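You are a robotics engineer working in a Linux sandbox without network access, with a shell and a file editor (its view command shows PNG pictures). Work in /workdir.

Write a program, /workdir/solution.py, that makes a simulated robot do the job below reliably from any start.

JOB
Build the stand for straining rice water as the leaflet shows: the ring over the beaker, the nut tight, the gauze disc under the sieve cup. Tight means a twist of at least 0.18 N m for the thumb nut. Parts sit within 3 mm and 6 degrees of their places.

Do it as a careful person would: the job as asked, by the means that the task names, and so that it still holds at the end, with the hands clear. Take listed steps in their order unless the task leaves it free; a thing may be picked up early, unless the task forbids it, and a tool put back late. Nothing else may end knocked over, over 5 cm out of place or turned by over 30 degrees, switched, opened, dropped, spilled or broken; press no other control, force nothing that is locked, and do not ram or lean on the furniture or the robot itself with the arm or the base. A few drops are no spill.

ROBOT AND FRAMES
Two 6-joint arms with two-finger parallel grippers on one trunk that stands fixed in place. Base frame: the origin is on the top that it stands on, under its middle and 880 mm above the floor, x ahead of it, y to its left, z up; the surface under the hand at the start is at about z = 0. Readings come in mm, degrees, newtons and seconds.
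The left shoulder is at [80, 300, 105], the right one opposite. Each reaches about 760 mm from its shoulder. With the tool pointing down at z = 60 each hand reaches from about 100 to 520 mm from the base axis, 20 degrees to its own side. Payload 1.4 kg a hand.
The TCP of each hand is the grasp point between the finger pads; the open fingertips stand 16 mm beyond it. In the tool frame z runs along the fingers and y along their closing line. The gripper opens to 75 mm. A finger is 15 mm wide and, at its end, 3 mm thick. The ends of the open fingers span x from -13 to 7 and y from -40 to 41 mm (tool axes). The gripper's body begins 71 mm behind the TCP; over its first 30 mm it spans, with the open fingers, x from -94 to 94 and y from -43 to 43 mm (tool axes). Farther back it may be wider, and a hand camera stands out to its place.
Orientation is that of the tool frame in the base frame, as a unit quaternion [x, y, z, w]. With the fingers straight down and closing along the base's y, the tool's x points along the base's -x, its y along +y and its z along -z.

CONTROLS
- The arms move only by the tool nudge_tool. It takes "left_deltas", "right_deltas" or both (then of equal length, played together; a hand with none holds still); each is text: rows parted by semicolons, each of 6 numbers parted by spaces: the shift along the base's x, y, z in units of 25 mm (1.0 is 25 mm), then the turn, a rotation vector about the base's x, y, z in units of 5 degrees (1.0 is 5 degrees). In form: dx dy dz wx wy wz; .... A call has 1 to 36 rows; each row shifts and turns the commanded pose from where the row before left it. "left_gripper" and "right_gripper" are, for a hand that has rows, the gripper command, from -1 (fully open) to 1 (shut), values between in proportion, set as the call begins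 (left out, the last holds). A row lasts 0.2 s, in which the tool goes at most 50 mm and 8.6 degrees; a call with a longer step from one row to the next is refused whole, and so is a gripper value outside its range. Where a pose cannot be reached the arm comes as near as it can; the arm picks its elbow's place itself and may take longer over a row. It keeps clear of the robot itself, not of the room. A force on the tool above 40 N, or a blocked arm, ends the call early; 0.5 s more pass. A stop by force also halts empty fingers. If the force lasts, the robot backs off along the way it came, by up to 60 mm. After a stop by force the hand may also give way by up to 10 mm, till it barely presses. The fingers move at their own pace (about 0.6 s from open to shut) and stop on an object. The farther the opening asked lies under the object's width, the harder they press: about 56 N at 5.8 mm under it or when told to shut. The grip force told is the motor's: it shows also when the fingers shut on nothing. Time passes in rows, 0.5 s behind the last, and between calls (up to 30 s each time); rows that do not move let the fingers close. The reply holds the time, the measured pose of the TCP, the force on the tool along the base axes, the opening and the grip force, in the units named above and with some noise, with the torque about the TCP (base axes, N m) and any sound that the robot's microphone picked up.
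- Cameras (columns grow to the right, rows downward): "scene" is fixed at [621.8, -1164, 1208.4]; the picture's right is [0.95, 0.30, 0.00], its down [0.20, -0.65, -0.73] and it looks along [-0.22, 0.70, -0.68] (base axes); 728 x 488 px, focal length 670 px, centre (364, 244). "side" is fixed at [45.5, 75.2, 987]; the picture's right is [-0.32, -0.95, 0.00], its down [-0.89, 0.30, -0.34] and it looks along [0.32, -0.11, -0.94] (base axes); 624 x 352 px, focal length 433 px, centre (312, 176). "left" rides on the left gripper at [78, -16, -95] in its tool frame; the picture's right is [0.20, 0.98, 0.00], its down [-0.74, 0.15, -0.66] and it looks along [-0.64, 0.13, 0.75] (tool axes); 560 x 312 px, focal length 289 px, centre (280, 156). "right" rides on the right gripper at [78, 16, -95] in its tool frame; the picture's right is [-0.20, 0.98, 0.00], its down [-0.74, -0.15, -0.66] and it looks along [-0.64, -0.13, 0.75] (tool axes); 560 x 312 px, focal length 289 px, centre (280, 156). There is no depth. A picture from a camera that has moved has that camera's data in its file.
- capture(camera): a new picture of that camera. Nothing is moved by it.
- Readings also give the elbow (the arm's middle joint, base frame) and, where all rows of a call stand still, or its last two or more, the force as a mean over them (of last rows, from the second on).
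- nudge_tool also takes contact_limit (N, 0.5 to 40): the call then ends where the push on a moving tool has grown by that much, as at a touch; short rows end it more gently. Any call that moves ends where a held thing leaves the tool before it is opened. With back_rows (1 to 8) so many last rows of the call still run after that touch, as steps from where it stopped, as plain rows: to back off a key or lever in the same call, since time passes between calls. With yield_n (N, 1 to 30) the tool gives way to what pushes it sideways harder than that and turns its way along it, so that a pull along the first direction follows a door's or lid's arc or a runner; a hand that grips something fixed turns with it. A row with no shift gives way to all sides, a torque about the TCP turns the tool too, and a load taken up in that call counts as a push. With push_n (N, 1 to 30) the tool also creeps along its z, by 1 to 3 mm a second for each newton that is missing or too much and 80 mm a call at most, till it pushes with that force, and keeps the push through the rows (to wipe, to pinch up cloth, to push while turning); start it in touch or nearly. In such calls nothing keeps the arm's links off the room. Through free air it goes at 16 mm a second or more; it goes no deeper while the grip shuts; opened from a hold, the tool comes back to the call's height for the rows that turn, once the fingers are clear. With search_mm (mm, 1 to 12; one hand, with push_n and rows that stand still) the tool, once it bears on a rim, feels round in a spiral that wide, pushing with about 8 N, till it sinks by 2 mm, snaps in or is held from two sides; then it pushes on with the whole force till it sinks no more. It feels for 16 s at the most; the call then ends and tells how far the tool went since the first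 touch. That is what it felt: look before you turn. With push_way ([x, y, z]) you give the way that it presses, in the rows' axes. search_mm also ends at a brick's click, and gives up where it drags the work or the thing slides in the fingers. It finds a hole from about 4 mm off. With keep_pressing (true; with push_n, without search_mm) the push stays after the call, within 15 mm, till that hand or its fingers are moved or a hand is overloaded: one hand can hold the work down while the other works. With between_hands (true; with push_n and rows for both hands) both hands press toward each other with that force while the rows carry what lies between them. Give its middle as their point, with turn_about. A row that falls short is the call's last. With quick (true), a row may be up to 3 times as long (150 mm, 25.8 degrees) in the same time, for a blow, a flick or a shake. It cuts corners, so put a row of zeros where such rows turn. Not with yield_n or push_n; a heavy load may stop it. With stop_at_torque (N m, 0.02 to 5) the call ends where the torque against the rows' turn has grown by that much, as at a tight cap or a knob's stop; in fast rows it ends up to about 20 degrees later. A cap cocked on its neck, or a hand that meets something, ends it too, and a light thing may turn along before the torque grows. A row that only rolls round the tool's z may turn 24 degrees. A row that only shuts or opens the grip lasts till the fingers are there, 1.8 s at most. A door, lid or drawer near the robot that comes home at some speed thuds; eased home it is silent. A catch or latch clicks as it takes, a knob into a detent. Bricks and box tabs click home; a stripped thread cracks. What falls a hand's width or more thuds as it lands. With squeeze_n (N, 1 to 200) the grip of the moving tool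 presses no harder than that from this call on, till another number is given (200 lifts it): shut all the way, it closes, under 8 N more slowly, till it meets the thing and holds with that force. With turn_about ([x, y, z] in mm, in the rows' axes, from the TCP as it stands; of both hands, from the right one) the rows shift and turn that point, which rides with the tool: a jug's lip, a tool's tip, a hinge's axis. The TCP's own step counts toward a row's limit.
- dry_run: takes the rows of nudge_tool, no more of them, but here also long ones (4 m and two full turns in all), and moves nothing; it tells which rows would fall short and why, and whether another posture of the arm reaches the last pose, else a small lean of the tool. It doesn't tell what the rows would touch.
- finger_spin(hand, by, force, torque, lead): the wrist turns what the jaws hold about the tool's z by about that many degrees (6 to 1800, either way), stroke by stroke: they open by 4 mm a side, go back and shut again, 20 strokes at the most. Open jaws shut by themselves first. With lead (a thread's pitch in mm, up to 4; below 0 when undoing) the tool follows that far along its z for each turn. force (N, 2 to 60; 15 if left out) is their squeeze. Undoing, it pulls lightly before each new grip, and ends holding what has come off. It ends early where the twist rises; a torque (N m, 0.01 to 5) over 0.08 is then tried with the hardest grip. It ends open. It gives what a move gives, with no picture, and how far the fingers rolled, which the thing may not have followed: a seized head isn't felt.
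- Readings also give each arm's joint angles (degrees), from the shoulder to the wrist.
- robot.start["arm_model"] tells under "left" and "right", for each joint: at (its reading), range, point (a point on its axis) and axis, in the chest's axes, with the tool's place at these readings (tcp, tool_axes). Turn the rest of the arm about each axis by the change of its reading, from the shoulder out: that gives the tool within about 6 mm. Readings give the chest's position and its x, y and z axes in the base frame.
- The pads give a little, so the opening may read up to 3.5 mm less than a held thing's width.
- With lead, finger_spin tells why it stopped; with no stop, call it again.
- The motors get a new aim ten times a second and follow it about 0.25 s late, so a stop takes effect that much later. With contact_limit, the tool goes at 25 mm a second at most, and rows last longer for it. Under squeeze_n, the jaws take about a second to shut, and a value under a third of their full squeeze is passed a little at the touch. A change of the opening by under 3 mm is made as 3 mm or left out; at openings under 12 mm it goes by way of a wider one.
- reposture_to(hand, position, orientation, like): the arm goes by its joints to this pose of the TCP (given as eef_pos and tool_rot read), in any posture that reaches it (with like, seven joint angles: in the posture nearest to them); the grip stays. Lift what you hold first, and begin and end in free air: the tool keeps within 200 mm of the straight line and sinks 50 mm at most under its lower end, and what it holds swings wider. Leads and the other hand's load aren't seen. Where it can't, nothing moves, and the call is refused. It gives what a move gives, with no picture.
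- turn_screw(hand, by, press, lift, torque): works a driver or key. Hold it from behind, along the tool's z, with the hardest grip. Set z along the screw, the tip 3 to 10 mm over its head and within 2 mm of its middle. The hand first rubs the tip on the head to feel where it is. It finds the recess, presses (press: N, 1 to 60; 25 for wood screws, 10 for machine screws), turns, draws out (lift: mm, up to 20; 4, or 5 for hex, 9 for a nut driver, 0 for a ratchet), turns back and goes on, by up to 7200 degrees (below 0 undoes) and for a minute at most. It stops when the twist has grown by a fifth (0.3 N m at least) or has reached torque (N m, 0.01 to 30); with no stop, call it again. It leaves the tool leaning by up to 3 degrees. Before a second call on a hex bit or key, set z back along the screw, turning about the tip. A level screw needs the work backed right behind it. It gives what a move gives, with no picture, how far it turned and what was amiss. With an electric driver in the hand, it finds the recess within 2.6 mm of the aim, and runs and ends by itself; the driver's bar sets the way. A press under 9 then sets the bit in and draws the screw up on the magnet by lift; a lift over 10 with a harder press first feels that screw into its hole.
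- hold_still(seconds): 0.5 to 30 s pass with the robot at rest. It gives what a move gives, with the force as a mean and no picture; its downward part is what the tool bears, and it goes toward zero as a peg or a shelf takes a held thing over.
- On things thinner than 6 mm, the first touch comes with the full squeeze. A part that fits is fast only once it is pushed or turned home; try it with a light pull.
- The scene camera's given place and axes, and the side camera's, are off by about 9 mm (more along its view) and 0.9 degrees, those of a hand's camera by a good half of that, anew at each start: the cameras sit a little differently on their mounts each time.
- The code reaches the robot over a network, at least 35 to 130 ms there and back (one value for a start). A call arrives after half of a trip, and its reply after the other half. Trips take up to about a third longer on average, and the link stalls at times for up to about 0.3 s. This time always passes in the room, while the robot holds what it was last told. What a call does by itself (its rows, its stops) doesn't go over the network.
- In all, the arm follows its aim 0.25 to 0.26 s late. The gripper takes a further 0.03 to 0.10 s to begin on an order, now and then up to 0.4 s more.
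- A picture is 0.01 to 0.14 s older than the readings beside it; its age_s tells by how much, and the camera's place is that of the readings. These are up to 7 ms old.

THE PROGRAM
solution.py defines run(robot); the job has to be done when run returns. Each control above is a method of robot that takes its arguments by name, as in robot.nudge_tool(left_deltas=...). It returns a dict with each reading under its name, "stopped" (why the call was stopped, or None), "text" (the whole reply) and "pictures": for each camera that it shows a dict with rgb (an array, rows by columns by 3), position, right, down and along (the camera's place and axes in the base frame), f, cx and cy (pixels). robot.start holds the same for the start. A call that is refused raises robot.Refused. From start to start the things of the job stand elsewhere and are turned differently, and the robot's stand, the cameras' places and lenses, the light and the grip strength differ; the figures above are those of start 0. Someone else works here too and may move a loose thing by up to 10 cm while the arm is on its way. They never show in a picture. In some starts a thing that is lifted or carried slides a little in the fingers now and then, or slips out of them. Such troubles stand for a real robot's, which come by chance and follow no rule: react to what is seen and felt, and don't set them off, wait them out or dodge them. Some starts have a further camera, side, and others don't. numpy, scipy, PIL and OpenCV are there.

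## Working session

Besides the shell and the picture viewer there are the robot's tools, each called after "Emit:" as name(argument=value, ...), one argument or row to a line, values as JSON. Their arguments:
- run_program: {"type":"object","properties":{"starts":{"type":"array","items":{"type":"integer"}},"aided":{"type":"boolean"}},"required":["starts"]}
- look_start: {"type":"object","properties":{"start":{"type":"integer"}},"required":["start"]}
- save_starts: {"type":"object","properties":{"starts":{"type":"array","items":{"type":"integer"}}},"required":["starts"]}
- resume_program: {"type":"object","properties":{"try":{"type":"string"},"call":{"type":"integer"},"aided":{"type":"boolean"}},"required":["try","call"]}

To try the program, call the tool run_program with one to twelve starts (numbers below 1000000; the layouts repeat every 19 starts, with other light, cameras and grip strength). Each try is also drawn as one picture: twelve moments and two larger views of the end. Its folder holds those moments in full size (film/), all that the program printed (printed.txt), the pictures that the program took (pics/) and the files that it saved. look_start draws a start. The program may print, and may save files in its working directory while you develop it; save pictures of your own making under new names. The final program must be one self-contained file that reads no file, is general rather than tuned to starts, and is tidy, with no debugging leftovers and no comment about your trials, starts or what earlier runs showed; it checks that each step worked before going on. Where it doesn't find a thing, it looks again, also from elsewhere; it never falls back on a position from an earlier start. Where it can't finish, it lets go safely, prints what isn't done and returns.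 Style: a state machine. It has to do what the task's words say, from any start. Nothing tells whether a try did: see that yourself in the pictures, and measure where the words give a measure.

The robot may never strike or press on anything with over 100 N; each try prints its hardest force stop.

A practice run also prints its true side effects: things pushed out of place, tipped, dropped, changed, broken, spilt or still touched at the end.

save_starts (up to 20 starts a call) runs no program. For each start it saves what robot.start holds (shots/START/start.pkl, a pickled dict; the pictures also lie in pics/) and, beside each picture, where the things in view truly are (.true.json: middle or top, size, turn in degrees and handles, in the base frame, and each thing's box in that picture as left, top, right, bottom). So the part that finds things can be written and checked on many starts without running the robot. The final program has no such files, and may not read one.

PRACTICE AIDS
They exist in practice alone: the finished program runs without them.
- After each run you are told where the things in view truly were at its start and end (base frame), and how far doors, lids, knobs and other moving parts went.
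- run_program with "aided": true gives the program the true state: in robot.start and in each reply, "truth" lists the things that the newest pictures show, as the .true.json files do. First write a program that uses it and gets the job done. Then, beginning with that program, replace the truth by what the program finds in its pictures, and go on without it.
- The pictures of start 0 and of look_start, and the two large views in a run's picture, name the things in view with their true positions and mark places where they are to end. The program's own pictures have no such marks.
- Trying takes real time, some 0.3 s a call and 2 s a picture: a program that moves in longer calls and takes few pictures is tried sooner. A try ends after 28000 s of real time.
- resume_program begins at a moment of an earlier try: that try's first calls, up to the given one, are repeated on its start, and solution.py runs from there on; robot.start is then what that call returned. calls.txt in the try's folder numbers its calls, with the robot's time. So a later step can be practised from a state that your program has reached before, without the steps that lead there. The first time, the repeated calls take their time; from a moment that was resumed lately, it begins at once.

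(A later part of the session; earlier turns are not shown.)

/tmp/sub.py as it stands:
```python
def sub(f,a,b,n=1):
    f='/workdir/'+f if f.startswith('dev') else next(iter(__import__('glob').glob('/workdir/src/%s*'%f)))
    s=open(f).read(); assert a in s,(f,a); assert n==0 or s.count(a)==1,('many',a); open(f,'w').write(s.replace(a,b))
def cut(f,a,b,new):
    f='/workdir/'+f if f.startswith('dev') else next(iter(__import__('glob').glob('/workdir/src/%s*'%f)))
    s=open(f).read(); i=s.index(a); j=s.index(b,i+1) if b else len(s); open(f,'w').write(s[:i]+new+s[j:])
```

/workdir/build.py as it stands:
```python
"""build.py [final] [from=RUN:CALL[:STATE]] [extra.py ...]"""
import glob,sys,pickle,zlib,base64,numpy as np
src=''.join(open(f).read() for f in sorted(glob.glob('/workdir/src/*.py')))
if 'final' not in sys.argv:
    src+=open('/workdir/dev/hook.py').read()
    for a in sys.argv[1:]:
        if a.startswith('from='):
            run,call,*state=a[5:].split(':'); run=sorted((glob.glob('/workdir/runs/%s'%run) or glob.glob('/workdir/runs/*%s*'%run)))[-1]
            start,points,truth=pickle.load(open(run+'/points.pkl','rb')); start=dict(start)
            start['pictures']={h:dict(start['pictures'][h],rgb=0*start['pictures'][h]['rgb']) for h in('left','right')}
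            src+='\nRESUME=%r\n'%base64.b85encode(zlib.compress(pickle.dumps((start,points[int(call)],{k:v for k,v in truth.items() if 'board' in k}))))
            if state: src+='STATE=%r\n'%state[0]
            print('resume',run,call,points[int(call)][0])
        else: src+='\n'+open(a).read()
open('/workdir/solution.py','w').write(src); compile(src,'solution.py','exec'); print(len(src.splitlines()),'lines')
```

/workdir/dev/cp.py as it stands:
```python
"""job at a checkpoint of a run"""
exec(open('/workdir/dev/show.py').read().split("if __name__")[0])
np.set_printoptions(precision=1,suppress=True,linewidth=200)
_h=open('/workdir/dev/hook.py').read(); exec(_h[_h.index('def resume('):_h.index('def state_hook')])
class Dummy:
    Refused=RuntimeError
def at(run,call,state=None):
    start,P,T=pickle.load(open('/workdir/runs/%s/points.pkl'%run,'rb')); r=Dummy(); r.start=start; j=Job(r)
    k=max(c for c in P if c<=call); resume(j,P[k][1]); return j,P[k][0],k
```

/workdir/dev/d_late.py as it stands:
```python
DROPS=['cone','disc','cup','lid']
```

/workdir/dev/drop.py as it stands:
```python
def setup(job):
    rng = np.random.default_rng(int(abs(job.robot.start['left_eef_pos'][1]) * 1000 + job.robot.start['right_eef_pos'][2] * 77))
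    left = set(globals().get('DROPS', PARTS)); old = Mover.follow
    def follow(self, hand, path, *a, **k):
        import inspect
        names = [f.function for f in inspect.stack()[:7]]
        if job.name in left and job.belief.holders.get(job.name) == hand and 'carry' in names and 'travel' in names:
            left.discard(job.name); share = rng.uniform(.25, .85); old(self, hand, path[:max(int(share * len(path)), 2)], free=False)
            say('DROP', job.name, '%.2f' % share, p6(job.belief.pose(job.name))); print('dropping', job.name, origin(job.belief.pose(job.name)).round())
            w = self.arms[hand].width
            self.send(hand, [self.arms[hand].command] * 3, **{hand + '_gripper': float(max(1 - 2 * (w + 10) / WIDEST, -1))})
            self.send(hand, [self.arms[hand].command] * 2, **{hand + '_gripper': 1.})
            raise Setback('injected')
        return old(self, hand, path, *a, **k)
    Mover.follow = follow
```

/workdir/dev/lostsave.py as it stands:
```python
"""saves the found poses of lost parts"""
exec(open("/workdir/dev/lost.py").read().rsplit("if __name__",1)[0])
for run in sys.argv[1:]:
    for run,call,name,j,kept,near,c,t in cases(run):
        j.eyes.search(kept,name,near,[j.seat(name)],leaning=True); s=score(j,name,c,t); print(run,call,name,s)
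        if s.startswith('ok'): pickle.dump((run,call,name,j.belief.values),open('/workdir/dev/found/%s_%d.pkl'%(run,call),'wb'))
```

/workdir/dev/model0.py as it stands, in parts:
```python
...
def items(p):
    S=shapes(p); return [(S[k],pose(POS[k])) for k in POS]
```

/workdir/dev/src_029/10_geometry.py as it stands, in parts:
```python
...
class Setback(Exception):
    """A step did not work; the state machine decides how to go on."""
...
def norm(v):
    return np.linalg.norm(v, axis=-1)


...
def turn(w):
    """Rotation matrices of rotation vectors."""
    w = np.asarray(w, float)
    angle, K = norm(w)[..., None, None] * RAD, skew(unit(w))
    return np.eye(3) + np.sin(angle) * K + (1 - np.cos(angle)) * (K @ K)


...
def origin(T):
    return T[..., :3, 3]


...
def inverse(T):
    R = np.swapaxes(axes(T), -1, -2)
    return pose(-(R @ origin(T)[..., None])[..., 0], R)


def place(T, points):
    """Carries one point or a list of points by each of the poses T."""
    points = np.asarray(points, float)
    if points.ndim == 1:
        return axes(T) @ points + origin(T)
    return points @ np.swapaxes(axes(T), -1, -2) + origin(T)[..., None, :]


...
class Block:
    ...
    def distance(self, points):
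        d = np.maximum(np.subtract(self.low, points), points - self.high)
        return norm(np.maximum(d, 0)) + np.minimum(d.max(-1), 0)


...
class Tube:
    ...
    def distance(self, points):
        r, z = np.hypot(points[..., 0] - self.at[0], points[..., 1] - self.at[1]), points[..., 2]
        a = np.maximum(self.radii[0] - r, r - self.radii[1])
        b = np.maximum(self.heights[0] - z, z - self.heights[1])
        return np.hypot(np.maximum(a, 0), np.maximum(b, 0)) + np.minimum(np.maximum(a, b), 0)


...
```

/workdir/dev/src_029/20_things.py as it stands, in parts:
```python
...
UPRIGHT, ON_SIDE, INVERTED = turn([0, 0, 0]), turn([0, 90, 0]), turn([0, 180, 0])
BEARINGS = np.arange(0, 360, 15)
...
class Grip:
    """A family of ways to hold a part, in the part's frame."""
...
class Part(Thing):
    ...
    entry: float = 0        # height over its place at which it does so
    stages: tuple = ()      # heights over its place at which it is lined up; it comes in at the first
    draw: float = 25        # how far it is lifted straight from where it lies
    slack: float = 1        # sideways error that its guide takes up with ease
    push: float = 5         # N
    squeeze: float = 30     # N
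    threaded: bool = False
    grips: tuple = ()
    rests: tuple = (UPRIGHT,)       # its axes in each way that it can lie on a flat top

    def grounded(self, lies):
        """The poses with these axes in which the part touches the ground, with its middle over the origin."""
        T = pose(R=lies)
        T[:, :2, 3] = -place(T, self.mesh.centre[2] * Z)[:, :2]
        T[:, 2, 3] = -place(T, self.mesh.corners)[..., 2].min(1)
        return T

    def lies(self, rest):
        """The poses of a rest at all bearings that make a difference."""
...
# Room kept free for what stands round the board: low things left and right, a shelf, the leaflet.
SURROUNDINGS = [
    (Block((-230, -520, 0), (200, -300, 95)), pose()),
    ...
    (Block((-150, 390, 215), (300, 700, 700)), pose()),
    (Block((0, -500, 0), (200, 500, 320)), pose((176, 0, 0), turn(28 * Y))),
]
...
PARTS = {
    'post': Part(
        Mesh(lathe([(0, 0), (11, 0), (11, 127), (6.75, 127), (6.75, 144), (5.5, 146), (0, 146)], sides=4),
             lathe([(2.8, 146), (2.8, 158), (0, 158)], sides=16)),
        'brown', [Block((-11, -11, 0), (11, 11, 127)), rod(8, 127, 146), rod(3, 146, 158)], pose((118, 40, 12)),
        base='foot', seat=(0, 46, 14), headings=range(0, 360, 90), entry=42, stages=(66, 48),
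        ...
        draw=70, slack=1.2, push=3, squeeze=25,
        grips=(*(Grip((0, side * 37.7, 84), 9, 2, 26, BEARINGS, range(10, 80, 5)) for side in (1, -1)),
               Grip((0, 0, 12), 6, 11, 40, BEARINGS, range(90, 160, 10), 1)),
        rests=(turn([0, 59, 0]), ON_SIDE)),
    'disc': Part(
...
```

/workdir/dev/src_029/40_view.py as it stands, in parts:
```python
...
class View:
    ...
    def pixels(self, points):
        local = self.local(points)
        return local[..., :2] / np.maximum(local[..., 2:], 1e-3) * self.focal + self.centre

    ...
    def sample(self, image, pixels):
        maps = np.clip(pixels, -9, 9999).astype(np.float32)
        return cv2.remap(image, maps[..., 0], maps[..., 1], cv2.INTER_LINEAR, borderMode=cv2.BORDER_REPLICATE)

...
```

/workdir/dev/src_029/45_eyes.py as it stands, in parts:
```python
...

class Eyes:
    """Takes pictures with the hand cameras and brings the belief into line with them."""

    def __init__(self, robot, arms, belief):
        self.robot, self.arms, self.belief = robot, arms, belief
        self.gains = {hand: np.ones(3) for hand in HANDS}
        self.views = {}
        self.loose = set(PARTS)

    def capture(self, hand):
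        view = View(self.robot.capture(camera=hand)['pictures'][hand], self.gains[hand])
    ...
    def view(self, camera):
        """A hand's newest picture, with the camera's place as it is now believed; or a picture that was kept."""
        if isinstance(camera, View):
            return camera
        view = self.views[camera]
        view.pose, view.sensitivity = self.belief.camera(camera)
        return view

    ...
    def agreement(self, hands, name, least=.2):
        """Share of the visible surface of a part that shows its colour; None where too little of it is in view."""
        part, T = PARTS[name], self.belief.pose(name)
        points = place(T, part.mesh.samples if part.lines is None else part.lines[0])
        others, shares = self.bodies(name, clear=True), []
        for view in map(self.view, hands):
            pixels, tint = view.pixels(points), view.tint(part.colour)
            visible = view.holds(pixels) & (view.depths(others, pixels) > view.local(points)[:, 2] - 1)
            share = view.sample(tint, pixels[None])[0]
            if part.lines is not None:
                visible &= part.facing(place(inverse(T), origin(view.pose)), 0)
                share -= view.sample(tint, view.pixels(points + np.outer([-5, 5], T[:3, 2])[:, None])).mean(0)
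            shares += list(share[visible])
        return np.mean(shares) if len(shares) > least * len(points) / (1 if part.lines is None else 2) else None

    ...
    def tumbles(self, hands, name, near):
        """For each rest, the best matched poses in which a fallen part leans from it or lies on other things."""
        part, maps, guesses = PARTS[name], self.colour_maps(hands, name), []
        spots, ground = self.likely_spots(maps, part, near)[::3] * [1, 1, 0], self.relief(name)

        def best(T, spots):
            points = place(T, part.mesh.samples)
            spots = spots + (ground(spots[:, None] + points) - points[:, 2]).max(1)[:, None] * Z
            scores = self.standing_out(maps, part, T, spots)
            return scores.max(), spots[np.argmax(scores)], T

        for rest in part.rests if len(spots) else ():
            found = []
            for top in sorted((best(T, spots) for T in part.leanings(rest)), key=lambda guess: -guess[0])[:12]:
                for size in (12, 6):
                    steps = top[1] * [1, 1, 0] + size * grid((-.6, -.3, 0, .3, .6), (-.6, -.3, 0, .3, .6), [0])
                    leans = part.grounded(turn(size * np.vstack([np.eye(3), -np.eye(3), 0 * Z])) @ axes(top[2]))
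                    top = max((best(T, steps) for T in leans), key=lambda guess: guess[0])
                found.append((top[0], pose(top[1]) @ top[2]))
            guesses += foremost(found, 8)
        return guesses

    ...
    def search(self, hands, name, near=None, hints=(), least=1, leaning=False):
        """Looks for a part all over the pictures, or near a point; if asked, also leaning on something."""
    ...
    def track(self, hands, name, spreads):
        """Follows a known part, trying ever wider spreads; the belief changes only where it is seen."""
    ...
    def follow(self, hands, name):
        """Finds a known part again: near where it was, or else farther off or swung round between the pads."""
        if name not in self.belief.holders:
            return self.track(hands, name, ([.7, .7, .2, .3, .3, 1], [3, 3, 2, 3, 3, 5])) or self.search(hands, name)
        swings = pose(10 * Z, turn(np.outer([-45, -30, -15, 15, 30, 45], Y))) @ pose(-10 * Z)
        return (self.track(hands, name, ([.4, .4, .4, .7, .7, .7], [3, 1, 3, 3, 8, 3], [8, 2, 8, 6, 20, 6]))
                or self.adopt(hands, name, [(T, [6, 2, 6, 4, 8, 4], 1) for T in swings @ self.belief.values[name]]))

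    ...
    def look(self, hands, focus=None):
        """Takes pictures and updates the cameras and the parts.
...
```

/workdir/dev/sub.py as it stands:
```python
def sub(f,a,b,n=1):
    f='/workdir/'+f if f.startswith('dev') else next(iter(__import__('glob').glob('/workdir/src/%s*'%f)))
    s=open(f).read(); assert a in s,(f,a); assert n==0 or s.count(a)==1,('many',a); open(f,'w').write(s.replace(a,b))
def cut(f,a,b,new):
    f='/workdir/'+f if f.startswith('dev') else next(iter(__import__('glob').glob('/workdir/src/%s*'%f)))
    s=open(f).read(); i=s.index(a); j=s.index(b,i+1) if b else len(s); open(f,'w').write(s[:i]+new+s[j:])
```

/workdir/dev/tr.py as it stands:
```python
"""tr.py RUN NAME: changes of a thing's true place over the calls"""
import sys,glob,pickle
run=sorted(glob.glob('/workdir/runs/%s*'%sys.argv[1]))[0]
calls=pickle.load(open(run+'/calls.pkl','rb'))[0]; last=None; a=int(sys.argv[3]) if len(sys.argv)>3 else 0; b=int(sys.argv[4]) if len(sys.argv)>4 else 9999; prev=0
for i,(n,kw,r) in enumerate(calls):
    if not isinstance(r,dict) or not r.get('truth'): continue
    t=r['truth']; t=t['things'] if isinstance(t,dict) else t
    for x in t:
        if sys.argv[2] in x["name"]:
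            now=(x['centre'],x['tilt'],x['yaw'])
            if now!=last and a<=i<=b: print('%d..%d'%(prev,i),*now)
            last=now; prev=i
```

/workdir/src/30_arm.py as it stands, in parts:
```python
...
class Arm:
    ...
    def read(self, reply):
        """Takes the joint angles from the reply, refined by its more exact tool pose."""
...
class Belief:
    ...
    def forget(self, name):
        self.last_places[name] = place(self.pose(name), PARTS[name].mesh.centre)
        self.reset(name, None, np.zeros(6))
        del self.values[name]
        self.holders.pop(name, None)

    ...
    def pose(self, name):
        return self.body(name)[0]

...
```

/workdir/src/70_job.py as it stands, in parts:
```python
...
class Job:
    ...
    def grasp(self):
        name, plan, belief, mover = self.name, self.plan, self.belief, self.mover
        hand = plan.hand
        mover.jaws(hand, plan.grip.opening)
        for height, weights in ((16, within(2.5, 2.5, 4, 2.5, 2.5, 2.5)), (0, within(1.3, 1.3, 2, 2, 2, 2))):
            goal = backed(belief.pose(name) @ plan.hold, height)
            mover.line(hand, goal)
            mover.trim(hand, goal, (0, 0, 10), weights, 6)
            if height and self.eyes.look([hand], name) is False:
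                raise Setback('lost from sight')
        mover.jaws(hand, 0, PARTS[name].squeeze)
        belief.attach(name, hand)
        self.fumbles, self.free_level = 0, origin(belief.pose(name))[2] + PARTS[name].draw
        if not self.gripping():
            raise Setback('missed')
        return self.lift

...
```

View /workdir/v/a.png

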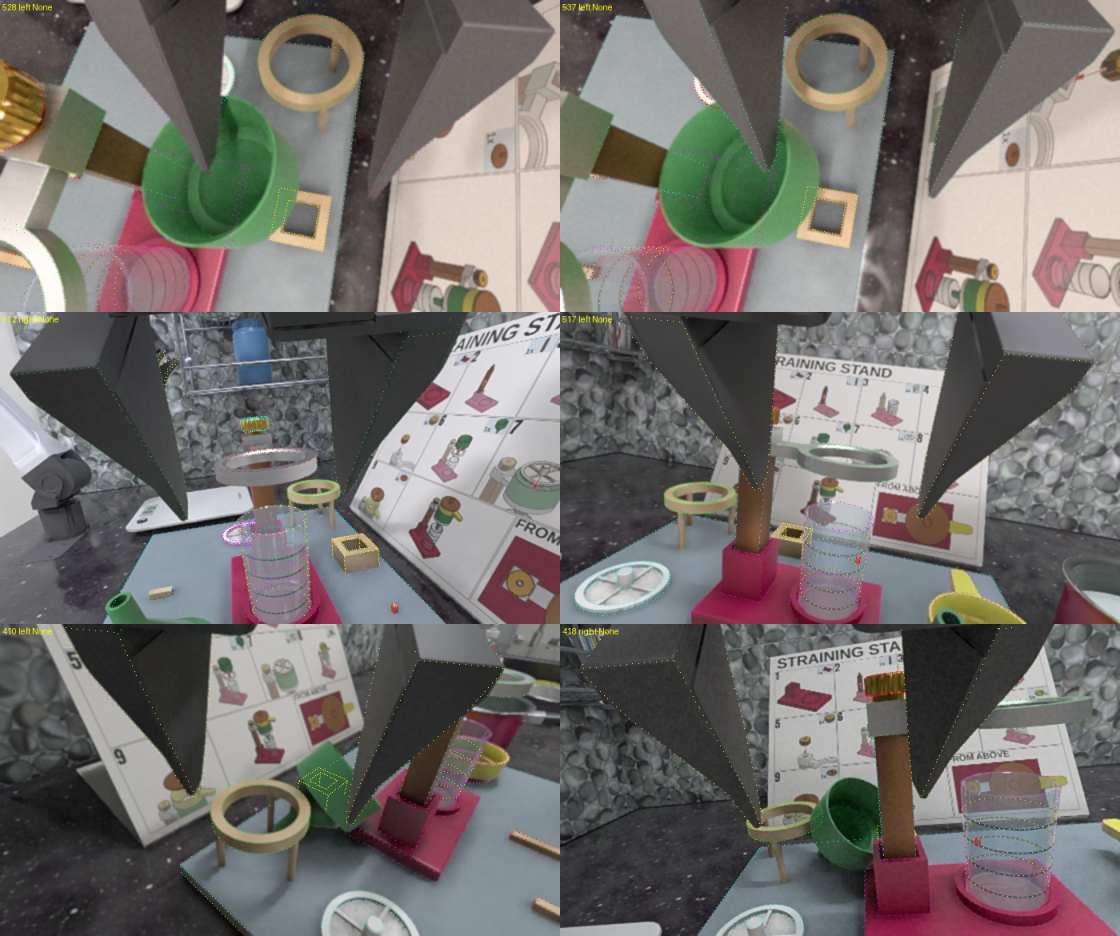

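```bash
cd /workdir; cat > /tmp/e3.py <<'EOF'
exec(open('/workdir/dev/sub.py').read())
sub('45','''

class Eyes:''','''

def against_surroundings(view, points):
    """Which points are seen against the leaflet or the other things round the board, many of which are white."""
    eye = origin(view.pose)
    behind = eye + (points - eye) * (eye[2] - 5) / np.maximum(eye[2] - points[:, 2:], 1e-3)
    inside = [solid.distance(place(inverse(T), behind)) < 0 for solid, T in SURROUNDINGS]
    return np.any(inside, 0) | (behind[:, 0] > LEAFLET)


class Eyes:''')
sub('45','''            share = view.sample(tint, pixels[None])[0]
''','''            share = view.sample(tint, pixels[None])[0]
            if part.colour == 'pale' and name not in self.belief.holders and T[2, 3] < 100:
                visible &= ~against_surroundings(view, points)
''')
sub('20','''SURROUNDINGS = [''','''LEAFLET = 176
SURROUNDINGS = [''')
sub('20','pose((176, 0, 0), turn(28 * Y))','pose((LEAFLET, 0, 0), turn(28 * Y))')
sub('45','''            return self.track(hands, name, ([.7, .7, .2, .3, .3, 1], [3, 3, 2, 3, 3, 5])) or self.search(hands, name)
''','''            return (self.track(hands, name, ([.7, .7, .2, .3, .3, 1], [3, 3, 2, 3, 3, 5]))
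                    or self.search(hands, name, origin(self.belief.pose(name))))
''')
sub('70','''            if height and self.eyes.look([hand], name) is False:
                raise''','''            if height and self.eyes.look([hand], name) is False:
                belief.forget(name)
                raise''')
sub('45','''        for rest in part.rests if len(spots) else ():
            found = []
            for top''','''        for rest in (*part.rests, *part.wedged) if len(spots) else ():
            found = []
            for top''')
sub('20','''    rests: tuple = (UPRIGHT,)       # its axes in each way that it can lie on a flat top
''','''    rests: tuple = (UPRIGHT,)       # its axes in each way that it can lie on a flat top
    wedged: tuple = ()              # and in which it can stand only between other things
''')
sub('20','rests=(turn([0, 59, 0]), ON_SIDE)),','rests=(turn([0, 59, 0]), ON_SIDE, INVERTED), wedged=(UPRIGHT,)),')
sub('20','''        grips=(*(Grip((0, side * 37.7, 84), 9, 2, 26, BEARINGS, range(10, 80, 5)) for side in (1, -1)),
               Grip((0, 0, 12), 6, 11, 40, BEARINGS, range(90, 160, 10), 1)),''','''        grips=(*(Grip((0, side * 37.7, 84), 9, 2, 26, BEARINGS, range(10, 80, 5)) for side in (1, -1)),
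               *(Grip((0, side * 37.7, 85), 7, 2, 20, BEARINGS, [*range(-70, 10, 10), 80, 90], 1) for side in (1, -1)),
               Grip((0, 0, 10), 6, 11, 40, BEARINGS, range(70, 290, 10), 1)),''')
EOF
python3 /tmp/e3.py; export OMP_NUM_THREADS=1 OPENBLAS_NUM_THREADS=1; python3 build.py;  (python3 dev/lostsave.py 029_start42 029_start41 &  python3 dev/lostsave.py 029_start46; wait); python3 dev/why.py cone
```

```text
2451 lines
029_start46 500 cone ok  e2 t169
029_start42 513 cone ok  e0 t15
029_start41 422 cone ok  e1 t90
029_start41 cone [86. -4. 52.] axis [ 0.8 -0.5 -0. ]:[-1.  0.] left (0, 0, 10) lean 48 stop [-124.  -88.   51.] t90 2s
029_start42 cone [81. 51. 77.] axis [-0.3 -0.   1. ]:[-0.2  0.2] left (0, 37.7, 84) lean 60 direct 2s
029_start46 cone [-66. -97.  63.] axis [ 0.2  0.1 -1. ]:[-0.2 -0. ] left (0, 0, 10) lean 36 stop [-123.   80.   51.] t90 2s
029_start47 cone [92. 96. 48.] axis [-0.5 -0.6  0.7]:[-0.8  0. ] left (0, 37.7, 85) lean 44 stop [-138.  110.   16.] t59 8s
```

```bash
cd /workdir; cat > /tmp/e4.py <<'EOF'
exec(open('/workdir/dev/sub.py').read())
sub('dev/drop.py',"left = set(globals().get('DROPS', PARTS))","left = list(globals().get('DROPS', PARTS))")
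sub('dev/drop.py',"left.discard(job.name); share = rng.uniform(.25, .85)","left.remove(job.name); job.setbacks = 0; share = rng.uniform(.1, 1)")
sub('dev/drop.py',"raise Setback('injected')","raise Setback('injected')")
EOF
python3 /tmp/e4.py; echo "DROPS=['disc','cup','lid']*2" > dev/d_late.py; python3 build.py dev/drop.py dev/d_late.py
```

```text
2469 lines
```

Emit:
run_program(
  starts=[48,49,51,52,53],
  aided=true,
)

```text
start 48: the program ran to its end; ended at 1844 s after 904 calls; force stops 0; side effects: none; picture: runs/030_start48/film.png
truly, at the start (base frame, mm): square post middle [453.0, 35.0, 91.0], turned -90.0 degrees; measuring beaker middle [211.0, 153.0, 55.0], turned -90.0 degrees; ring arm middle [235.0, -5.0, 30.0], turned -90.0 degrees; filter cone middle [440.0, 150.0, 60.0], turned -90.0 degrees; gauze disc middle [325.0, 177.0, 21.0], turned 138.0 degrees; sieve cup middle [412.0, -158.0, 29.0], turned -172.0 degrees; sieve lid middle [235.0, -157.0, 28.0], turned -90.0 degrees; thumb nut middle [446.0, -78.0, 20.0], turned -7.0 degrees; saucepan middle [303.0, -321.0, 42.0], turned -175.0 degrees; kitchen scale middle [240.0, 315.0, 9.0], turned -88.0 degrees; kitchen scale tare button middle [156.0, 257.0, 19.0], slid to -0.0 (shut 0.0, open 2.0); plastic jar middle [405.0, 488.0, 309.0], turned -90.0 degrees; stand foot middle [355.0, -5.0, 40.0], turned -90.0 degrees; funnel middle [565.0, -550.0, 41.0], turned -50.0 degrees; steel bowl middle [275.0, -565.0, 26.0], turned -90.0 degrees; strainer parts board middle [335.0, -5.0, 35.0], turned -90.0 degrees
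truly, at the end (base frame, mm): square post middle [356.0, 40.0, 105.0], turned -90.0 degrees; measuring beaker middle [354.0, -34.0, 69.0], turned -88.0 degrees; ring arm middle [355.0, -10.0, 162.0], turned -91.0 degrees; filter cone middle [354.0, -35.0, 152.0], turned -106.0 degrees; gauze disc middle [354.0, -35.0, 174.0], turned 145.0 degrees; sieve cup middle [353.0, -59.0, 203.0], turned -91.0 degrees; sieve lid middle [353.0, -36.0, 229.0], turned -85.0 degrees; thumb nut middle [356.0, 39.0, 181.0], turned 24.0 degrees; kitchen scale middle [240.0, 315.0, 9.0], turned -88.0 degrees; kitchen scale tare button middle [156.0, 257.0, 19.0], slid to -0.0 (shut 0.0, open 2.0); saucepan middle [303.0, -321.0, 42.0], turned -175.0 degrees; steel bowl middle [275.0, -565.0, 26.0], turned -90.0 degrees; plastic jar middle [405.0, 488.0, 309.0], turned -90.0 degrees; jar lid middle [405.0, 488.0, 372.0], turned -90.0 degrees; stand foot middle [355.0, -5.0, 40.0], turned -90.0 degrees; strainer parts board middle [335.0, -5.0, 35.0], turned -90.0 degrees
truly, parts that move: kitchen scale tare button slides from 0 (shut) to 2 (open) mm: -0 at the start, -0 to -0 on the way, -0 at the end; top drawer unit drawer slides from 0 (shut) to 475 (open) mm: 0 at the start, 0 to 0 on the way, 0 at the end
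dropping disc [-19. 159. 113.]
disc: injected
dropping disc [-55. 157. 171.]
disc: injected
disc: the right arm fell short
dropping cup [  83. -140.   93.]
cup: injected
dropping cup [  85. -164.   90.]
cup: injected
dropping lid [  3. -41. 239.]
lid: injected
dropping lid [ 15. -36. 235.]
lid: injected
The stand is built.
calls 905 pictures 178 cpu 346

start 49: the program ran to its end; ended at 2011 s after 903 calls; force stops 0; side effects: none; picture: runs/030_start49/film.png
truly, at the start (base frame, mm): square post middle [503.0, 135.0, 91.0], turned -90.0 degrees; measuring beaker middle [255.0, 236.0, 55.0], turned -63.0 degrees; ring arm middle [285.0, 95.0, 30.0], turned -90.0 degrees; filter cone middle [490.0, 250.0, 60.0], turned -90.0 degrees; gauze disc middle [354.0, 257.0, 21.0], turned 150.0 degrees; sieve cup middle [415.0, -57.0, 29.0], turned 0.0 degrees; sieve lid middle [283.0, -46.0, 28.0], turned 101.0 degrees; thumb nut middle [493.0, 86.0, 20.0], turned 21.0 degrees; saucepan middle [353.0, -221.0, 42.0], turned -175.0 degrees; kitchen scale middle [290.0, 415.0, 9.0], turned -88.0 degrees; steel bowl middle [325.0, -465.0, 26.0], turned -90.0 degrees; stand foot middle [405.0, 95.0, 40.0], turned -90.0 degrees; strainer parts board middle [385.0, 95.0, 35.0], turned -90.0 degrees; kitchen scale tare button middle [206.0, 357.0, 19.0], slid to -0.0 (shut 0.0, open 2.0); steel tumbler middle [485.0, -535.0, 48.0], turned -90.0 degrees; funnel middle [615.0, -450.0, 41.0], turned -50.0 degrees
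truly, at the end (base frame, mm): square post middle [406.0, 140.0, 105.0], turned -90.0 degrees; measuring beaker middle [405.0, 66.0, 69.0], turned -63.0 degrees; ring arm middle [405.0, 90.0, 162.0], turned -91.0 degrees; filter cone middle [405.0, 66.0, 152.0], turned -92.0 degrees; gauze disc middle [405.0, 67.0, 174.0], turned -176.0 degrees; sieve cup middle [421.0, -47.0, 29.0], turned -124.0 degrees; sieve lid middle [282.0, -47.0, 28.0], turned 101.0 degrees; thumb nut middle [406.0, 139.0, 181.0], turned 38.0 degrees; kitchen scale tare button middle [206.0, 357.0, 19.0], slid to -0.0 (shut 0.0, open 2.0); kitchen scale middle [290.0, 415.0, 9.0], turned -88.0 degrees; strainer parts board middle [385.0, 95.0, 35.0], turned -90.0 degrees; plastic jar middle [455.0, 588.0, 309.0], turned -90.0 degrees; stand foot middle [405.0, 95.0, 40.0], turned -90.0 degrees; saucepan middle [353.0, -221.0, 42.0], turned -175.0 degrees
truly, parts that move: kitchen scale tare button slides from 0 (shut) to 2 (open) mm: -0 at the start, -0 to -0 on the way, -0 at the end; spray button slides from 0 (shut) to 6 (open) mm: -0 at the start, -0 to -0 on the way, -0 at the end
dropping disc [ 65. 102. 209.]
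disc: injected
dropping disc [ 43. 124.  51.]
disc: injected
dropping cup [-74. -62. 215.]
cup: injected
dropping cup [-42. -85. 238.]
cup: injected
cup: not found
cup: not found
Not done: cup, lid
calls 904 pictures 173 cpu 308

start 51: the program ran to its end; ended at 950 s after 385 calls; force stops 0; side effects: none; picture: runs/030_start51/film.png
truly, at the start (base frame, mm): square post middle [453.0, -15.0, 91.0], turned -90.0 degrees; measuring beaker middle [247.0, 85.0, 55.0], turned 77.0 degrees; ring arm middle [235.0, -55.0, 30.0], turned -90.0 degrees; filter cone middle [440.0, 100.0, 60.0], turned -90.0 degrees; gauze disc middle [332.0, 100.0, 21.0], turned -90.0 degrees; sieve cup middle [365.0, -207.0, 29.0], turned 0.0 degrees; sieve lid middle [177.0, -207.0, 26.0], turned -109.0 degrees; thumb nut middle [463.0, -126.0, 20.0], turned -126.0 degrees; saucepan middle [303.0, -371.0, 42.0], turned -175.0 degrees; kitchen scale middle [240.0, 265.0, 9.0], turned -88.0 degrees; kitchen scale tare button middle [156.0, 207.0, 19.0], slid to -0.0 (shut 0.0, open 2.0); stand foot middle [355.0, -55.0, 40.0], turned -90.0 degrees; strainer parts board middle [335.0, -55.0, 35.0], turned -90.0 degrees; strainer leaflet middle [628.0, -29.0, 133.0], turned -89.0 degrees; funnel middle [565.0, -600.0, 41.0], turned -50.0 degrees; steel bowl middle [275.0, -615.0, 26.0], turned -90.0 degrees
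truly, at the end (base frame, mm): square post middle [355.0, -10.0, 105.0], turned -90.0 degrees; measuring beaker middle [354.0, -82.0, 69.0], turned 74.0 degrees; ring arm middle [355.0, -60.0, 162.0], turned -90.0 degrees; filter cone middle [440.0, 100.0, 60.0], turned -90.0 degrees; gauze disc middle [332.0, 100.0, 21.0], turned -90.0 degrees; sieve cup middle [365.0, -207.0, 29.0], turned 0.0 degrees; sieve lid middle [177.0, -207.0, 26.0], turned -109.0 degrees; thumb nut middle [512.0, -162.0, 8.0], turned 93.0 degrees; kitchen scale middle [240.0, 265.0, 9.0], turned -88.0 degrees; kitchen scale tare button middle [156.0, 207.0, 19.0], slid to -0.0 (shut 0.0, open 2.0); saucepan middle [303.0, -371.0, 42.0], turned -175.0 degrees; steel bowl middle [275.0, -615.0, 26.0], turned -90.0 degrees; stand foot middle [355.0, -55.0, 40.0], turned -90.0 degrees; strainer parts board middle [335.0, -55.0, 35.0], turned -90.0 degrees; steel tumbler middle [435.0, -685.0, 48.0], turned -90.0 degrees; strainer middle [253.0, -772.0, 20.0], turned -170.0 degrees
truly, parts that move: kitchen scale tare button slides from 0 (shut) to 2 (open) mm: -0 at the start, -0 to -0 on the way, -0 at the end
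nut: stopped in row 6 (right hand): the held thing left the tool; the commanded pose is now the measured one
nut: stopped in row 7 (right hand): the held thing left the tool; the commanded pose is now the measured one
nut: stopped in row 16 (right hand): the held thing left the tool; the commanded pose is now the measured one
nut: no way to grip and place it
nut: no way to grip and place it
nut: no way to grip and place it
nut: no way to grip and place it
nut: no way to grip and place it
Not done: nut, cone, disc, cup, lid
calls 386 pictures 88 cpu 262

start 52: the program ran to its end; ended at 1883 s after 787 calls; force stops 0; side effects: none; picture: runs/030_start52/film.png
truly, at the start (base frame, mm): square post middle [453.0, 85.0, 91.0], turned -90.0 degrees; measuring beaker middle [249.0, 200.0, 55.0], turned 18.0 degrees; ring arm middle [235.0, 45.0, 30.0], turned -90.0 degrees; filter cone middle [440.0, 200.0, 60.0], turned -90.0 degrees; gauze disc middle [332.0, 200.0, 21.0], turned -90.0 degrees; sieve cup middle [365.0, -107.0, 29.0], turned 0.0 degrees; sieve lid middle [238.0, -79.0, 28.0], turned 97.0 degrees; thumb nut middle [476.0, -26.0, 20.0], turned 5.0 degrees; saucepan middle [303.0, -271.0, 42.0], turned -175.0 degrees; kitchen scale middle [240.0, 365.0, 9.0], turned -88.0 degrees; stand foot middle [355.0, 45.0, 40.0], turned -90.0 degrees; kitchen scale tare button middle [156.0, 307.0, 19.0], slid to -0.0 (shut 0.0, open 2.0); steel bowl middle [275.0, -515.0, 26.0], turned -90.0 degrees; strainer parts board middle [335.0, 45.0, 35.0], turned -90.0 degrees; funnel middle [565.0, -500.0, 41.0], turned -50.0 degrees; strainer leaflet middle [617.0, 95.0, 133.0], turned -89.0 degrees
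truly, at the end (base frame, mm): square post middle [356.0, 90.0, 105.0], turned -90.0 degrees; measuring beaker middle [355.0, 16.0, 69.0], turned 17.0 degrees; ring arm middle [355.0, 40.0, 162.0], turned -90.0 degrees; filter cone middle [355.0, 16.0, 152.0], turned -102.0 degrees; gauze disc middle [355.0, 17.0, 187.0], turned -118.0 degrees; sieve cup middle [365.0, -107.0, 29.0], turned 0.0 degrees; sieve lid middle [238.0, -79.0, 28.0], turned 97.0 degrees; thumb nut middle [356.0, 89.0, 181.0], turned 10.0 degrees; steel bowl middle [275.0, -515.0, 26.0], turned -90.0 degrees; saucepan middle [303.0, -271.0, 42.0], turned -175.0 degrees; strainer parts board middle [335.0, 45.0, 35.0], turned -90.0 degrees; stand foot middle [355.0, 45.0, 40.0], turned -90.0 degrees; strainer middle [253.0, -672.0, 20.0], turned -170.0 degrees; steel tumbler middle [435.0, -585.0, 48.0], turned -90.0 degrees; top drawer unit drawer middle [102.0, -475.0, -125.0], slid to 0.0 (shut 0.0, open 475.0); funnel middle [565.0, -500.0, 41.0], turned -50.0 degrees
truly, parts that move: kitchen scale tare button slides from 0 (shut) to 2 (open) mm: -0 at the start, -0 to -0 on the way, -0 at the end; top drawer unit drawer slides from 0 (shut) to 475 (open) mm: 0 at the start, 0 to 0 on the way, 0 at the end
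dropping disc [  2. 152. 101.]
disc: injected
dropping disc [ 18. -23. 219.]
disc: injected
disc: no way to grip and place it
disc: no way to grip and place it
disc: not found
disc: not found
Not done: disc, cup, lid
calls 788 pictures 157 cpu 377

start 53: the program ran to its end; ended at 1923 s after 939 calls; force stops 0; side effects: none; picture: runs/030_start53/film.png
truly, at the start (base frame, mm): square post middle [503.0, 85.0, 91.0], turned -90.0 degrees; measuring beaker middle [164.0, 197.0, 27.0], turned -101.0 degrees; ring arm middle [285.0, 45.0, 30.0], turned -90.0 degrees; filter cone middle [490.0, 200.0, 60.0], turned -90.0 degrees; gauze disc middle [374.0, 202.0, 21.0], turned -123.0 degrees; sieve cup middle [415.0, -107.0, 29.0], turned 0.0 degrees; sieve lid middle [285.0, -107.0, 28.0], turned -90.0 degrees; thumb nut middle [501.0, 39.0, 20.0], turned 63.0 degrees; saucepan middle [353.0, -271.0, 42.0], turned -175.0 degrees; kitchen scale middle [290.0, 365.0, 9.0], turned -88.0 degrees; kitchen scale tare button middle [206.0, 307.0, 19.0], slid to -0.0 (shut 0.0, open 2.0); stand foot middle [405.0, 45.0, 40.0], turned -90.0 degrees; steel bowl middle [325.0, -515.0, 26.0], turned -90.0 degrees; strainer parts board middle [385.0, 45.0, 35.0], turned -90.0 degrees; plastic jar middle [455.0, 538.0, 309.0], turned -90.0 degrees; steel tumbler middle [485.0, -585.0, 48.0], turned -90.0 degrees
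truly, at the end (base frame, mm): square post middle [405.0, 91.0, 105.0], turned -90.0 degrees; measuring beaker middle [405.0, 18.0, 69.0], turned 113.0 degrees; ring arm middle [404.0, 41.0, 163.0], turned -91.0 degrees; filter cone middle [403.0, 16.0, 152.0], turned -94.0 degrees; gauze disc middle [473.0, 56.0, 27.0], turned 65.0 degrees; sieve cup middle [415.0, -107.0, 29.0], turned 0.0 degrees; sieve lid middle [285.0, -107.0, 28.0], turned -90.0 degrees; thumb nut middle [404.0, 90.0, 181.0], turned 47.0 degrees; kitchen scale tare button middle [206.0, 307.0, 19.0], slid to -0.0 (shut 0.0, open 2.0); kitchen scale middle [290.0, 365.0, 9.0], turned -88.0 degrees; steel bowl middle [325.0, -515.0, 26.0], turned -90.0 degrees; saucepan middle [353.0, -271.0, 42.0], turned -175.0 degrees; plastic jar middle [455.0, 538.0, 309.0], turned -90.0 degrees; jar lid middle [455.0, 538.0, 372.0], turned -90.0 degrees; strainer middle [303.0, -672.0, 20.0], turned -170.0 degrees; steel tumbler middle [485.0, -585.0, 48.0], turned -90.0 degrees
truly, parts that move: kitchen scale tare button slides from 0 (shut) to 2 (open) mm: -0 at the start, -0 to -0 on the way, -0 at the end
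dropping disc [ 25.  -8. 219.]
disc: injected
disc: no way to grip and place it
disc: no way to grip and place it
disc: no way to grip and place it
disc: missed
disc: no way to grip and place it
disc: no way to grip and place it
disc: no way to grip and place it
Not done: disc, cup, lid
calls 940 pictures 163 cpu 351
```

```bash
cd /workdir; ./S 030 | grep -v '^#'; echo; python3 dev/tr.py 030_start51 'thumb nut' | tail -22; python3 dev/tr.py 030_start52 'gauze disc' | tail -4;  python3 dev/tr.py 030_start53 'gauze disc' | tail -5; python3 dev/tr.py 030_start49 'sieve cup' | tail -4
```

```text
   4 SEEK; 57 post[0.4 0.1 0.3 0.1]; 103 beaker[1.1 0.4 0.1 0]; 150 ring[0.7 0.1 1.3 0.4]; 382 nut[0.2 0.7 0.2 0]; 432 cone[1 0.2 0.3 0]; 454 SOUND heard: thud; 455 RECOVER; 460 SEEK; 503 SOUND heard: thud; 504 RECOVER; 509 SEEK; 535 RECOVER; 579 disc[0.9 0.8 0.7 0]; 602 RECOVER; 607 SEEK; 641 RECOVER; 645 SEEK; 685 SET_DOWN; 743 cup[1.2 0.1 0.5 0.9]; 772 RECOVER; 776 SEEK; 817 RECOVER; 822 SEEK; 890 lid[0.6 0.3 0.6 0]
   4 SEEK; 60 post[0.1 0.2 0.1 0.2]; 105 beaker[0.7 0.5 0.4 0]; 127 SET_DOWN; 202 ring[0.1 0 1.5 0]; 429 nut[0.4 0.8 0.6 0]; 480 cone[0.6 0.2 0.5 0]; 502 SOUND heard: thud; 503 RECOVER; 508 SEEK; 552 RECOVER; 557 SEEK; 623 disc[1.3 1 0.6 0]; 653 SOUND heard: thud; 654 RECOVER; 659 SEEK; 696 SOUND heard: thud; 697 RECOVER; 702 SEEK; 806 RECOVER; 806 SEEK; 899 ABANDON
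   4 SEEK; 56 post[1.3 0.3 0.3 2.2]; 104 beaker[0.7 0.4 0 0]; 155 ring[0.4 0.3 1.2 1.1]; 177 STOPPED stopped in row 6 (right hand): the held thing left the tool; the commanded pose is now the measured one; 178 RECOVER; 182 SEEK; 210 STOPPED stopped in row 7 (right hand): the held thing left the tool; the commanded pose is now the measured one; 211 RECOVER; 215 SEEK; 250 STOPPED stopped in row 16 (right hand): the held thing left the tool; the commanded pose is now the measured one; 250 SOUND heard: thud; 251 RECOVER; 255 SEEK; 295 RECOVER; 295 SEEK; 312 RECOVER; 312 SEEK; 330 RECOVER; 330 SEEK; 348 RECOVER; 348 SEEK; 366 RECOVER; 366 SEEK
   4 SEEK; 60 post[0.6 0 0.2 0.1]; 108 beaker[0.6 0.3 0.3 0]; 159 ring[0.1 0.1 1.3 0.5]; 390 nut[0.1 0.7 0.4 0]; 441 cone[0.4 0.1 0.4 0]; 468 RECOVER; 473 SEEK; 521 RECOVER; 525 SEEK; 556 RECOVER; 556 SEEK; 574 RECOVER; 574 SEEK; 685 RECOVER; 685 SEEK; 783 ABANDON
   4 SEEK; 60 post[0.1 0 0.1 0.7]; 78 SET_DOWN; 138 beaker[0.2 0.5 0.2 0]; 220 ring[0.6 0.1 1.8 0.1]; 245 SET_DOWN; 613 nut[0.2 0.7 0.5 0]; 661 cone[0.3 0.2 0.5 0]; 690 RECOVER; 695 SEEK; 745 RECOVER; 745 SEEK; 768 SEEK; 794 RECOVER; 794 SEEK; 824 RECOVER; 824 SEEK; 880 RECOVER; 882 SOUND heard: thud; 884 SEEK; 901 RECOVER; 901 SEEK; 919 RECOVER; 919 SEEK; 937 RECOVER

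0..0 [463.0, -126.0, 20.0] 0 -126.0
173..174 [463.0, -126.0, 48.0] 0 -126.0
175..176 [463.0, -126.0, 49.0] 0 -126.0
176..177 [471.0, -122.0, 20.0] 0 -136.0
209..210 [472.0, -121.0, 20.0] 0 -136.0
246..247 [471.0, -121.0, 47.0] 0 -136.0
248..249 [471.0, -121.0, 48.0] 0 -136.0
249..250 [512.0, -162.0, 8.0] 180 93.0
466..467 [334.0, 195.0, 21.0] 0 -88.0
516..517 [335.0, 196.0, 49.0] 1 -88.0
518..519 [352.0, 22.0, 229.0] 3 -90.0
519..520 [355.0, 17.0, 187.0] 69 -118.0
877..878 [441.0, 53.0, 195.0] 47 180.0
878..879 [441.0, 54.0, 195.0] 47 -179.0
879..880 [448.0, 57.0, 190.0] 44 161.0
880..881 [448.0, 58.0, 188.0] 45 167.0
881..882 [473.0, 56.0, 27.0] 172 65.0
691..692 [315.0, 13.0, 31.0] 9 -61.0
692..693 [314.0, 14.0, 51.0] 10 -61.0
694..695 [338.0, -10.0, 257.0] 8 -92.0
695..696 [421.0, -47.0, 29.0] 180 -124.0
```

```bash
cd /workdir; ./L 030_start51 159 178 190 | grep -v "route\|search"; ./L 030_start51 196 211 190 | grep -v "route\|search";  ./L 030_start51 236 251 190 | grep -v "route\|search"; python3 - <<'EOF'
import pickle
c,_=pickle.load(open('/workdir/runs/030_start51/calls.pkl','rb'))
for i in (172,173,175,177,208,209,210,245,246,248,250):
    n,k,r=c[i]; print(i,n,{a:(b if not isinstance(b,str) else len(b.split(';'))) for a,b in k.items() if a not in('position','orientation','like')}, r.get('t'), r.get('right_gripper_width'), r.get('right_grip_force'), r.get('right_eef_pos'))
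EOF
```

```text
159 == choose ['ring'] t=280.8
159 plan right pitch 25 bearing 61 > 44 
159 == approach ['nut'] t=280.8
162 look r nut True at [128.3 -71 12.5 0 -0.5 1.5] TRUE [128 -71 20] t0 y-126.0 err [0.2 0 0.5] t0 | fix=0.50 nut=0.65(2.2)
165 look r nut True at [128 -71.3 12.7 0.1 -0.6 1.8] TRUE [128 -71 20] t0 y-126.0 err [-0.1 -0.3 0.7] t1 | fix=0.46 nut=0.58(1.9)
165 == grasp ['nut'] t=292.1
167 jaws r (48,) 48.0
168 line r off [-0.6 -0.3 -0.4 0.1 0.2 0] F [-0.4 -0.2 1.5] w 48.0
168 trim True 0 [-0.6 -0.3 -0.4 0.1 0.2 0]
169 look r nut True at [127.8 -71.5 12.9 0.1 -0.5 1.4] TRUE [128 -71 20] t0 y-126.0 err [-0.2 -0.5 0.9] t1 | fix=0.49 nut=0.60(2.0)
171 line r off [0.3 0.1 -1.3 -0.5 0 0.1] F [-0.1 -0.5 1.3] w 48.0
171 trim True 0 [0.3 0.1 -1.4 -0.5 0 0.1]
173 jaws r (0, 30) 27.0
173 == lift ['nut'] t=303.7
174 line r off [-0.5 -0.3 3 0.2 -0.4 0] F [0.7 0.4 -1.7] w 27.0
175 look r nut True misfit [107.1 -116.5 -132.2 -0.4 -0.3 17.1] slip [0.1 0.2 -1.2 -0.6 0.1 0.6] TRUE [128 -71 48] t0 y-126.0 err [-0.8 -0.9 0.7] t0 | fix=0.51 nut=0.57(1.9)
175 == carry ['nut'] t=305.7
175 plan right pitch 25 bearing 62 > 44 
177 STOPPED stopped in row 6 (right hand): the held thing left the tool; the commanded pose is now the measured one
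178 == recover ['nut'] t=312.7
197 look r None None | fix=0.47
197 == choose ['nut'] t=366.0
197 plan right pitch 25 bearing 15 > 44 
197 == approach ['nut'] t=366.0
200 look r nut True at [136 -66.9 12.1 0.8 -1 -0.4] TRUE [136 -67 20] t0 y-136.0 err [-0.1 0 0.1] t1 | fix=0.45 nut=0.55(1.8)
200 == grasp ['nut'] t=387.1
202 jaws r (48,) 47.1
204 line r off [-0.6 -1.4 -0.2 -0.1 0 -0.2] F [-0.2 -0.8 1.7] w 47.1
204 trim True 0 [-0.6 -1.4 -0.2 -0.1 0 -0.2]
205 look r nut True at [135.7 -66.8 12.4 0.5 -0.9 -0.3] TRUE [136 -67 20] t0 y-136.0 err [-0.5 0.1 0.4] t1 | fix=0.50 nut=0.57(1.9)
206 line r off [-1.8 -1.1 -2.1 -0.2 0.3 0.2] F [-0.9 -0.4 0.3] w 47.1
208 trim True 2 [0.3 0.3 1.8 0.3 -0.5 0.1]
209 jaws r (0, 30) 27.0
209 == lift ['nut'] t=400.6
210 STOPPED stopped in row 7 (right hand): the held thing left the tool; the commanded pose is now the measured one
211 == recover ['nut'] t=403.6
236 look r nut True at [137.3 -65.9 12.1 1.4 -1.1 -0.9] TRUE [137 -66 20] t0 y-136.0 err [0.1 -0.1 0.1] t2 | fix=0.48 nut=0.60(2.0)
236 == grasp ['nut'] t=479.8
238 jaws r (48,) 49.6
240 line r off [-0.8 -0.7 -0.8 -0.3 0.1 -0.3] F [0.3 -1.1 1.2] w 49.6
240 trim True 0 [-0.8 -0.8 -0.8 -0.3 0.1 -0.3]
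241 look r nut True at [137 -66.2 12.4 1 -0.9 -1.1] TRUE [137 -66 20] t0 y-136.0 err [-0.1 -0.4 0.4] t1 | fix=0.53 nut=0.58(1.9)
242 line r off [-1.3 -0.1 -0.8 0.1 0.3 0] F [-0.2 -0.8 1.5] w 49.6
245 trim True 3 [-0.1 0.9 -0.7 0.2 0.1 0.1]
246 jaws r (0, 30) 26.7
246 == lift ['nut'] t=494.6
247 line r off [-0.6 -0.2 2.1 0.1 -0.3 0.1] F [-0.6 0.1 -2.7] w 26.7
248 look r nut True misfit [115.4 -111.2 -133.8 -0.2 -0.3 14.7] slip [0.8 0.2 -1.2 -0.3 1.1 0.2] TRUE [136 -66 47] t0 y-136.0 err [-0.5 -0.8 0.2] t0 | fix=0.55 nut=0.53(1.8)
248 == carry ['nut'] t=496.6
248 plan right pitch 26 bearing 59 > 59 
250 STOPPED stopped in row 16 (right hand): the held thing left the tool; the commanded pose is now the measured one
250 SOUND heard: thud
251 == recover ['nut'] t=505.9
172 nudge_tool {'right_deltas': 2} 301.9 48.0 0.0 [459.0, -132.0, 32.8]
173 nudge_tool {'right_deltas': 1, 'right_gripper': 1.0, 'squeeze_n': 30} 303.7 27.0 26.4 [459.1, -132.0, 32.8]
175 capture {'camera': 1} None None None None
177 nudge_tool {'right_deltas': 22} 311.9 0.6 0.0 [474.9, -113.9, 133.5]
208 nudge_tool {'right_deltas': 3} 398.9 47.1 0.0 [465.5, -124.4, 33.5]
209 nudge_tool {'right_deltas': 1, 'right_gripper': 1.0, 'squeeze_n': 30} 400.6 27.0 26.6 [465.5, -124.4, 33.5]
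210 nudge_tool {'right_deltas': 7} 402.8 0.0 0.1 [466.8, -123.8, 62.1]
245 nudge_tool {'right_deltas': 3} 492.8 49.6 0.0 [467.6, -126.1, 32.6]
246 nudge_tool {'right_deltas': 1, 'right_gripper': 1.0, 'squeeze_n': 30} 494.6 26.7 28.3 [467.6, -126.0, 32.6]
248 capture {'camera': 1} None None None None
250 nudge_tool {'right_deltas': 21} 505.1 0.0 0.0 [382.3, -44.0, 230.6]
```

```bash
cd /workdir; cat > dev/slips.py <<'EOF'
import glob,re,pickle,numpy as np,sys
for d in sorted(glob.glob('/workdir/runs/0[12345678][0-9]_*')):
    if d.split('/')[-1][:3]<(sys.argv[1:] or ['015'])[0]: continue
    try: L=open(d+'/log.txt').read().splitlines()
    except: continue
    out=[]; name=None; last=None; lifts=0; st=None
    for l in L:
        m=re.match(r"\s*(\d+) == (\w+) \['(\w+)",l)
        if m:
            if m[2]=='lift' and st=='grasp': last=None; lifts+=1
            name,st=m[3],m[2]
        if 'left the tool' in l: out.append('%s OUT(%s,%s)'%(l.split()[0],name,st))
        m=re.search(r'slip \[([^\]]*)\]',l)
        if m:
            v=np.array(m[1].split(),float)
            if st in('lift','carry','align','set_down') :
                ref=np.zeros(6) if last is None or st_prev=='lift' and st!='lift' else last
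                dv=v-ref
                if np.linalg.norm(dv[:3])>3.2 or np.linalg.norm(dv[3:])>7: out.append('%s slid(%s,%s %s)'%(l.split()[0],name,st,' '.join('%.0f'%x for x in dv)))
            last=v; st_prev=st
    print(d.split('/')[-1],lifts,'; '.join(out))
EOF
python3 dev/slips.py 018 | cut -c1-330
```

```text
018_start25 3 
019_start0 10 
019_start1 1 
019_start2 8 77 slid(beaker,lift 3 2 5 -1 -0 -0); 364 slid(cone,align -5 1 5 -0 -4 0); 404 OUT(disc,carry); 465 slid(cup,lift -5 -0 -2 -1 1 0)
019_start5 1 
020_start1 4 21 slid(post,lift -4 1 -0 -2 0 -3)
020_start15 1 
020_start18 3 112 OUT(nut,lift)
020_start4 1 
021_start1 12 
021_start18 4 
021_start2 3 
021_start4 1 
022_start1 1 
023_start16 8 573 slid(cup,set_down -5 0 1 -0 -10 -0)
023_start18 4 76 OUT(nut,carry)
023_start2 9 501 slid(cup,lift -3 -0 -2 -2 2 0)
023_start4 5 
024_start11 9 29 slid(post,lift -2 4 -4 1 0 3); 34 slid(post,align 8 -2 -7 -2 -1 -3)
024_start3 9 20 slid(post,lift 0 2 1 -4 -0 -7); 26 slid(post,align 2 -2 -2 -0 -0 0); 510 slid(cup,lift -7 -1 -2 -1 1 0)
024_start4 8 
024_start5 7 
024_start7 9 
024_start9 10 478 OUT(disc,carry); 547 slid(cup,lift -4 -1 -2 -0 2 -1)
025_start19 10 
025_start23 11 
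025_start24 9 25 slid(post,lift -3 1 0 -2 -4 -6); 213 slid(nut,lift -2 0 -3 -0 -0 0)
025_start27 10 586 slid(cup,lift -5 -1 -0 -0 0 0)
025_start29 8 
025_start30 14 259 slid(ring,lift 17 1 6 -1 2 1); 296 slid(ring,lift 18 1 8 -1 2 1); 331 slid(ring,lift 14 1 9 -1 2 1)
026_start31 10 
026_start32 9 532 slid(cup,lift -4 -1 -3 -1 1 0)
026_start33 8 518 slid(cup,align 0 0 -0 9 -0 11)
026_start34 12 
026_start36 10 
026_start37 4 99 OUT(beaker,carry)
027_start18 10 572 slid(cup,lift -4 -0 -2 -1 1 -0)
027_start2 10 591 OUT(disc,carry); 681 slid(cup,lift -4 -0 -2 -1 0 0); 759 OUT(lid,carry)
027_start20 9 
027_start22 10 487 OUT(disc,carry); 585 slid(cup,lift -4 -1 -2 -0 1 -0)
027_start26 9 
027_start35 10 26 slid(post,align 5 -1 10 0 -2 1)
027_start37 3 28 slid(post,align 2 -0 12 1 -4 1)
027_start44 10 
027_start9 3 133 OUT(ring,carry)
028_start38 1 
028_start40 6 
028_start43 2 59 slid(post,lift -0 1 -3 -2 -1 0)
028_start45 1 
028_start50 1 
028_start56 1 
029_start41 8 
029_start42 7 
029_start46 6 
029_start47 5 31 slid(post,lift -2 2 3 -2 -0 -6)
030_start48 15 682 slid(cup,lift -3 -0 -2 0 -0 -3)
030_start49 11 
030_start51 6 177 OUT(nut,carry); 210 OUT(nut,lift); 250 OUT(nut,carry)
030_start52 7 
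030_start53 8 
```

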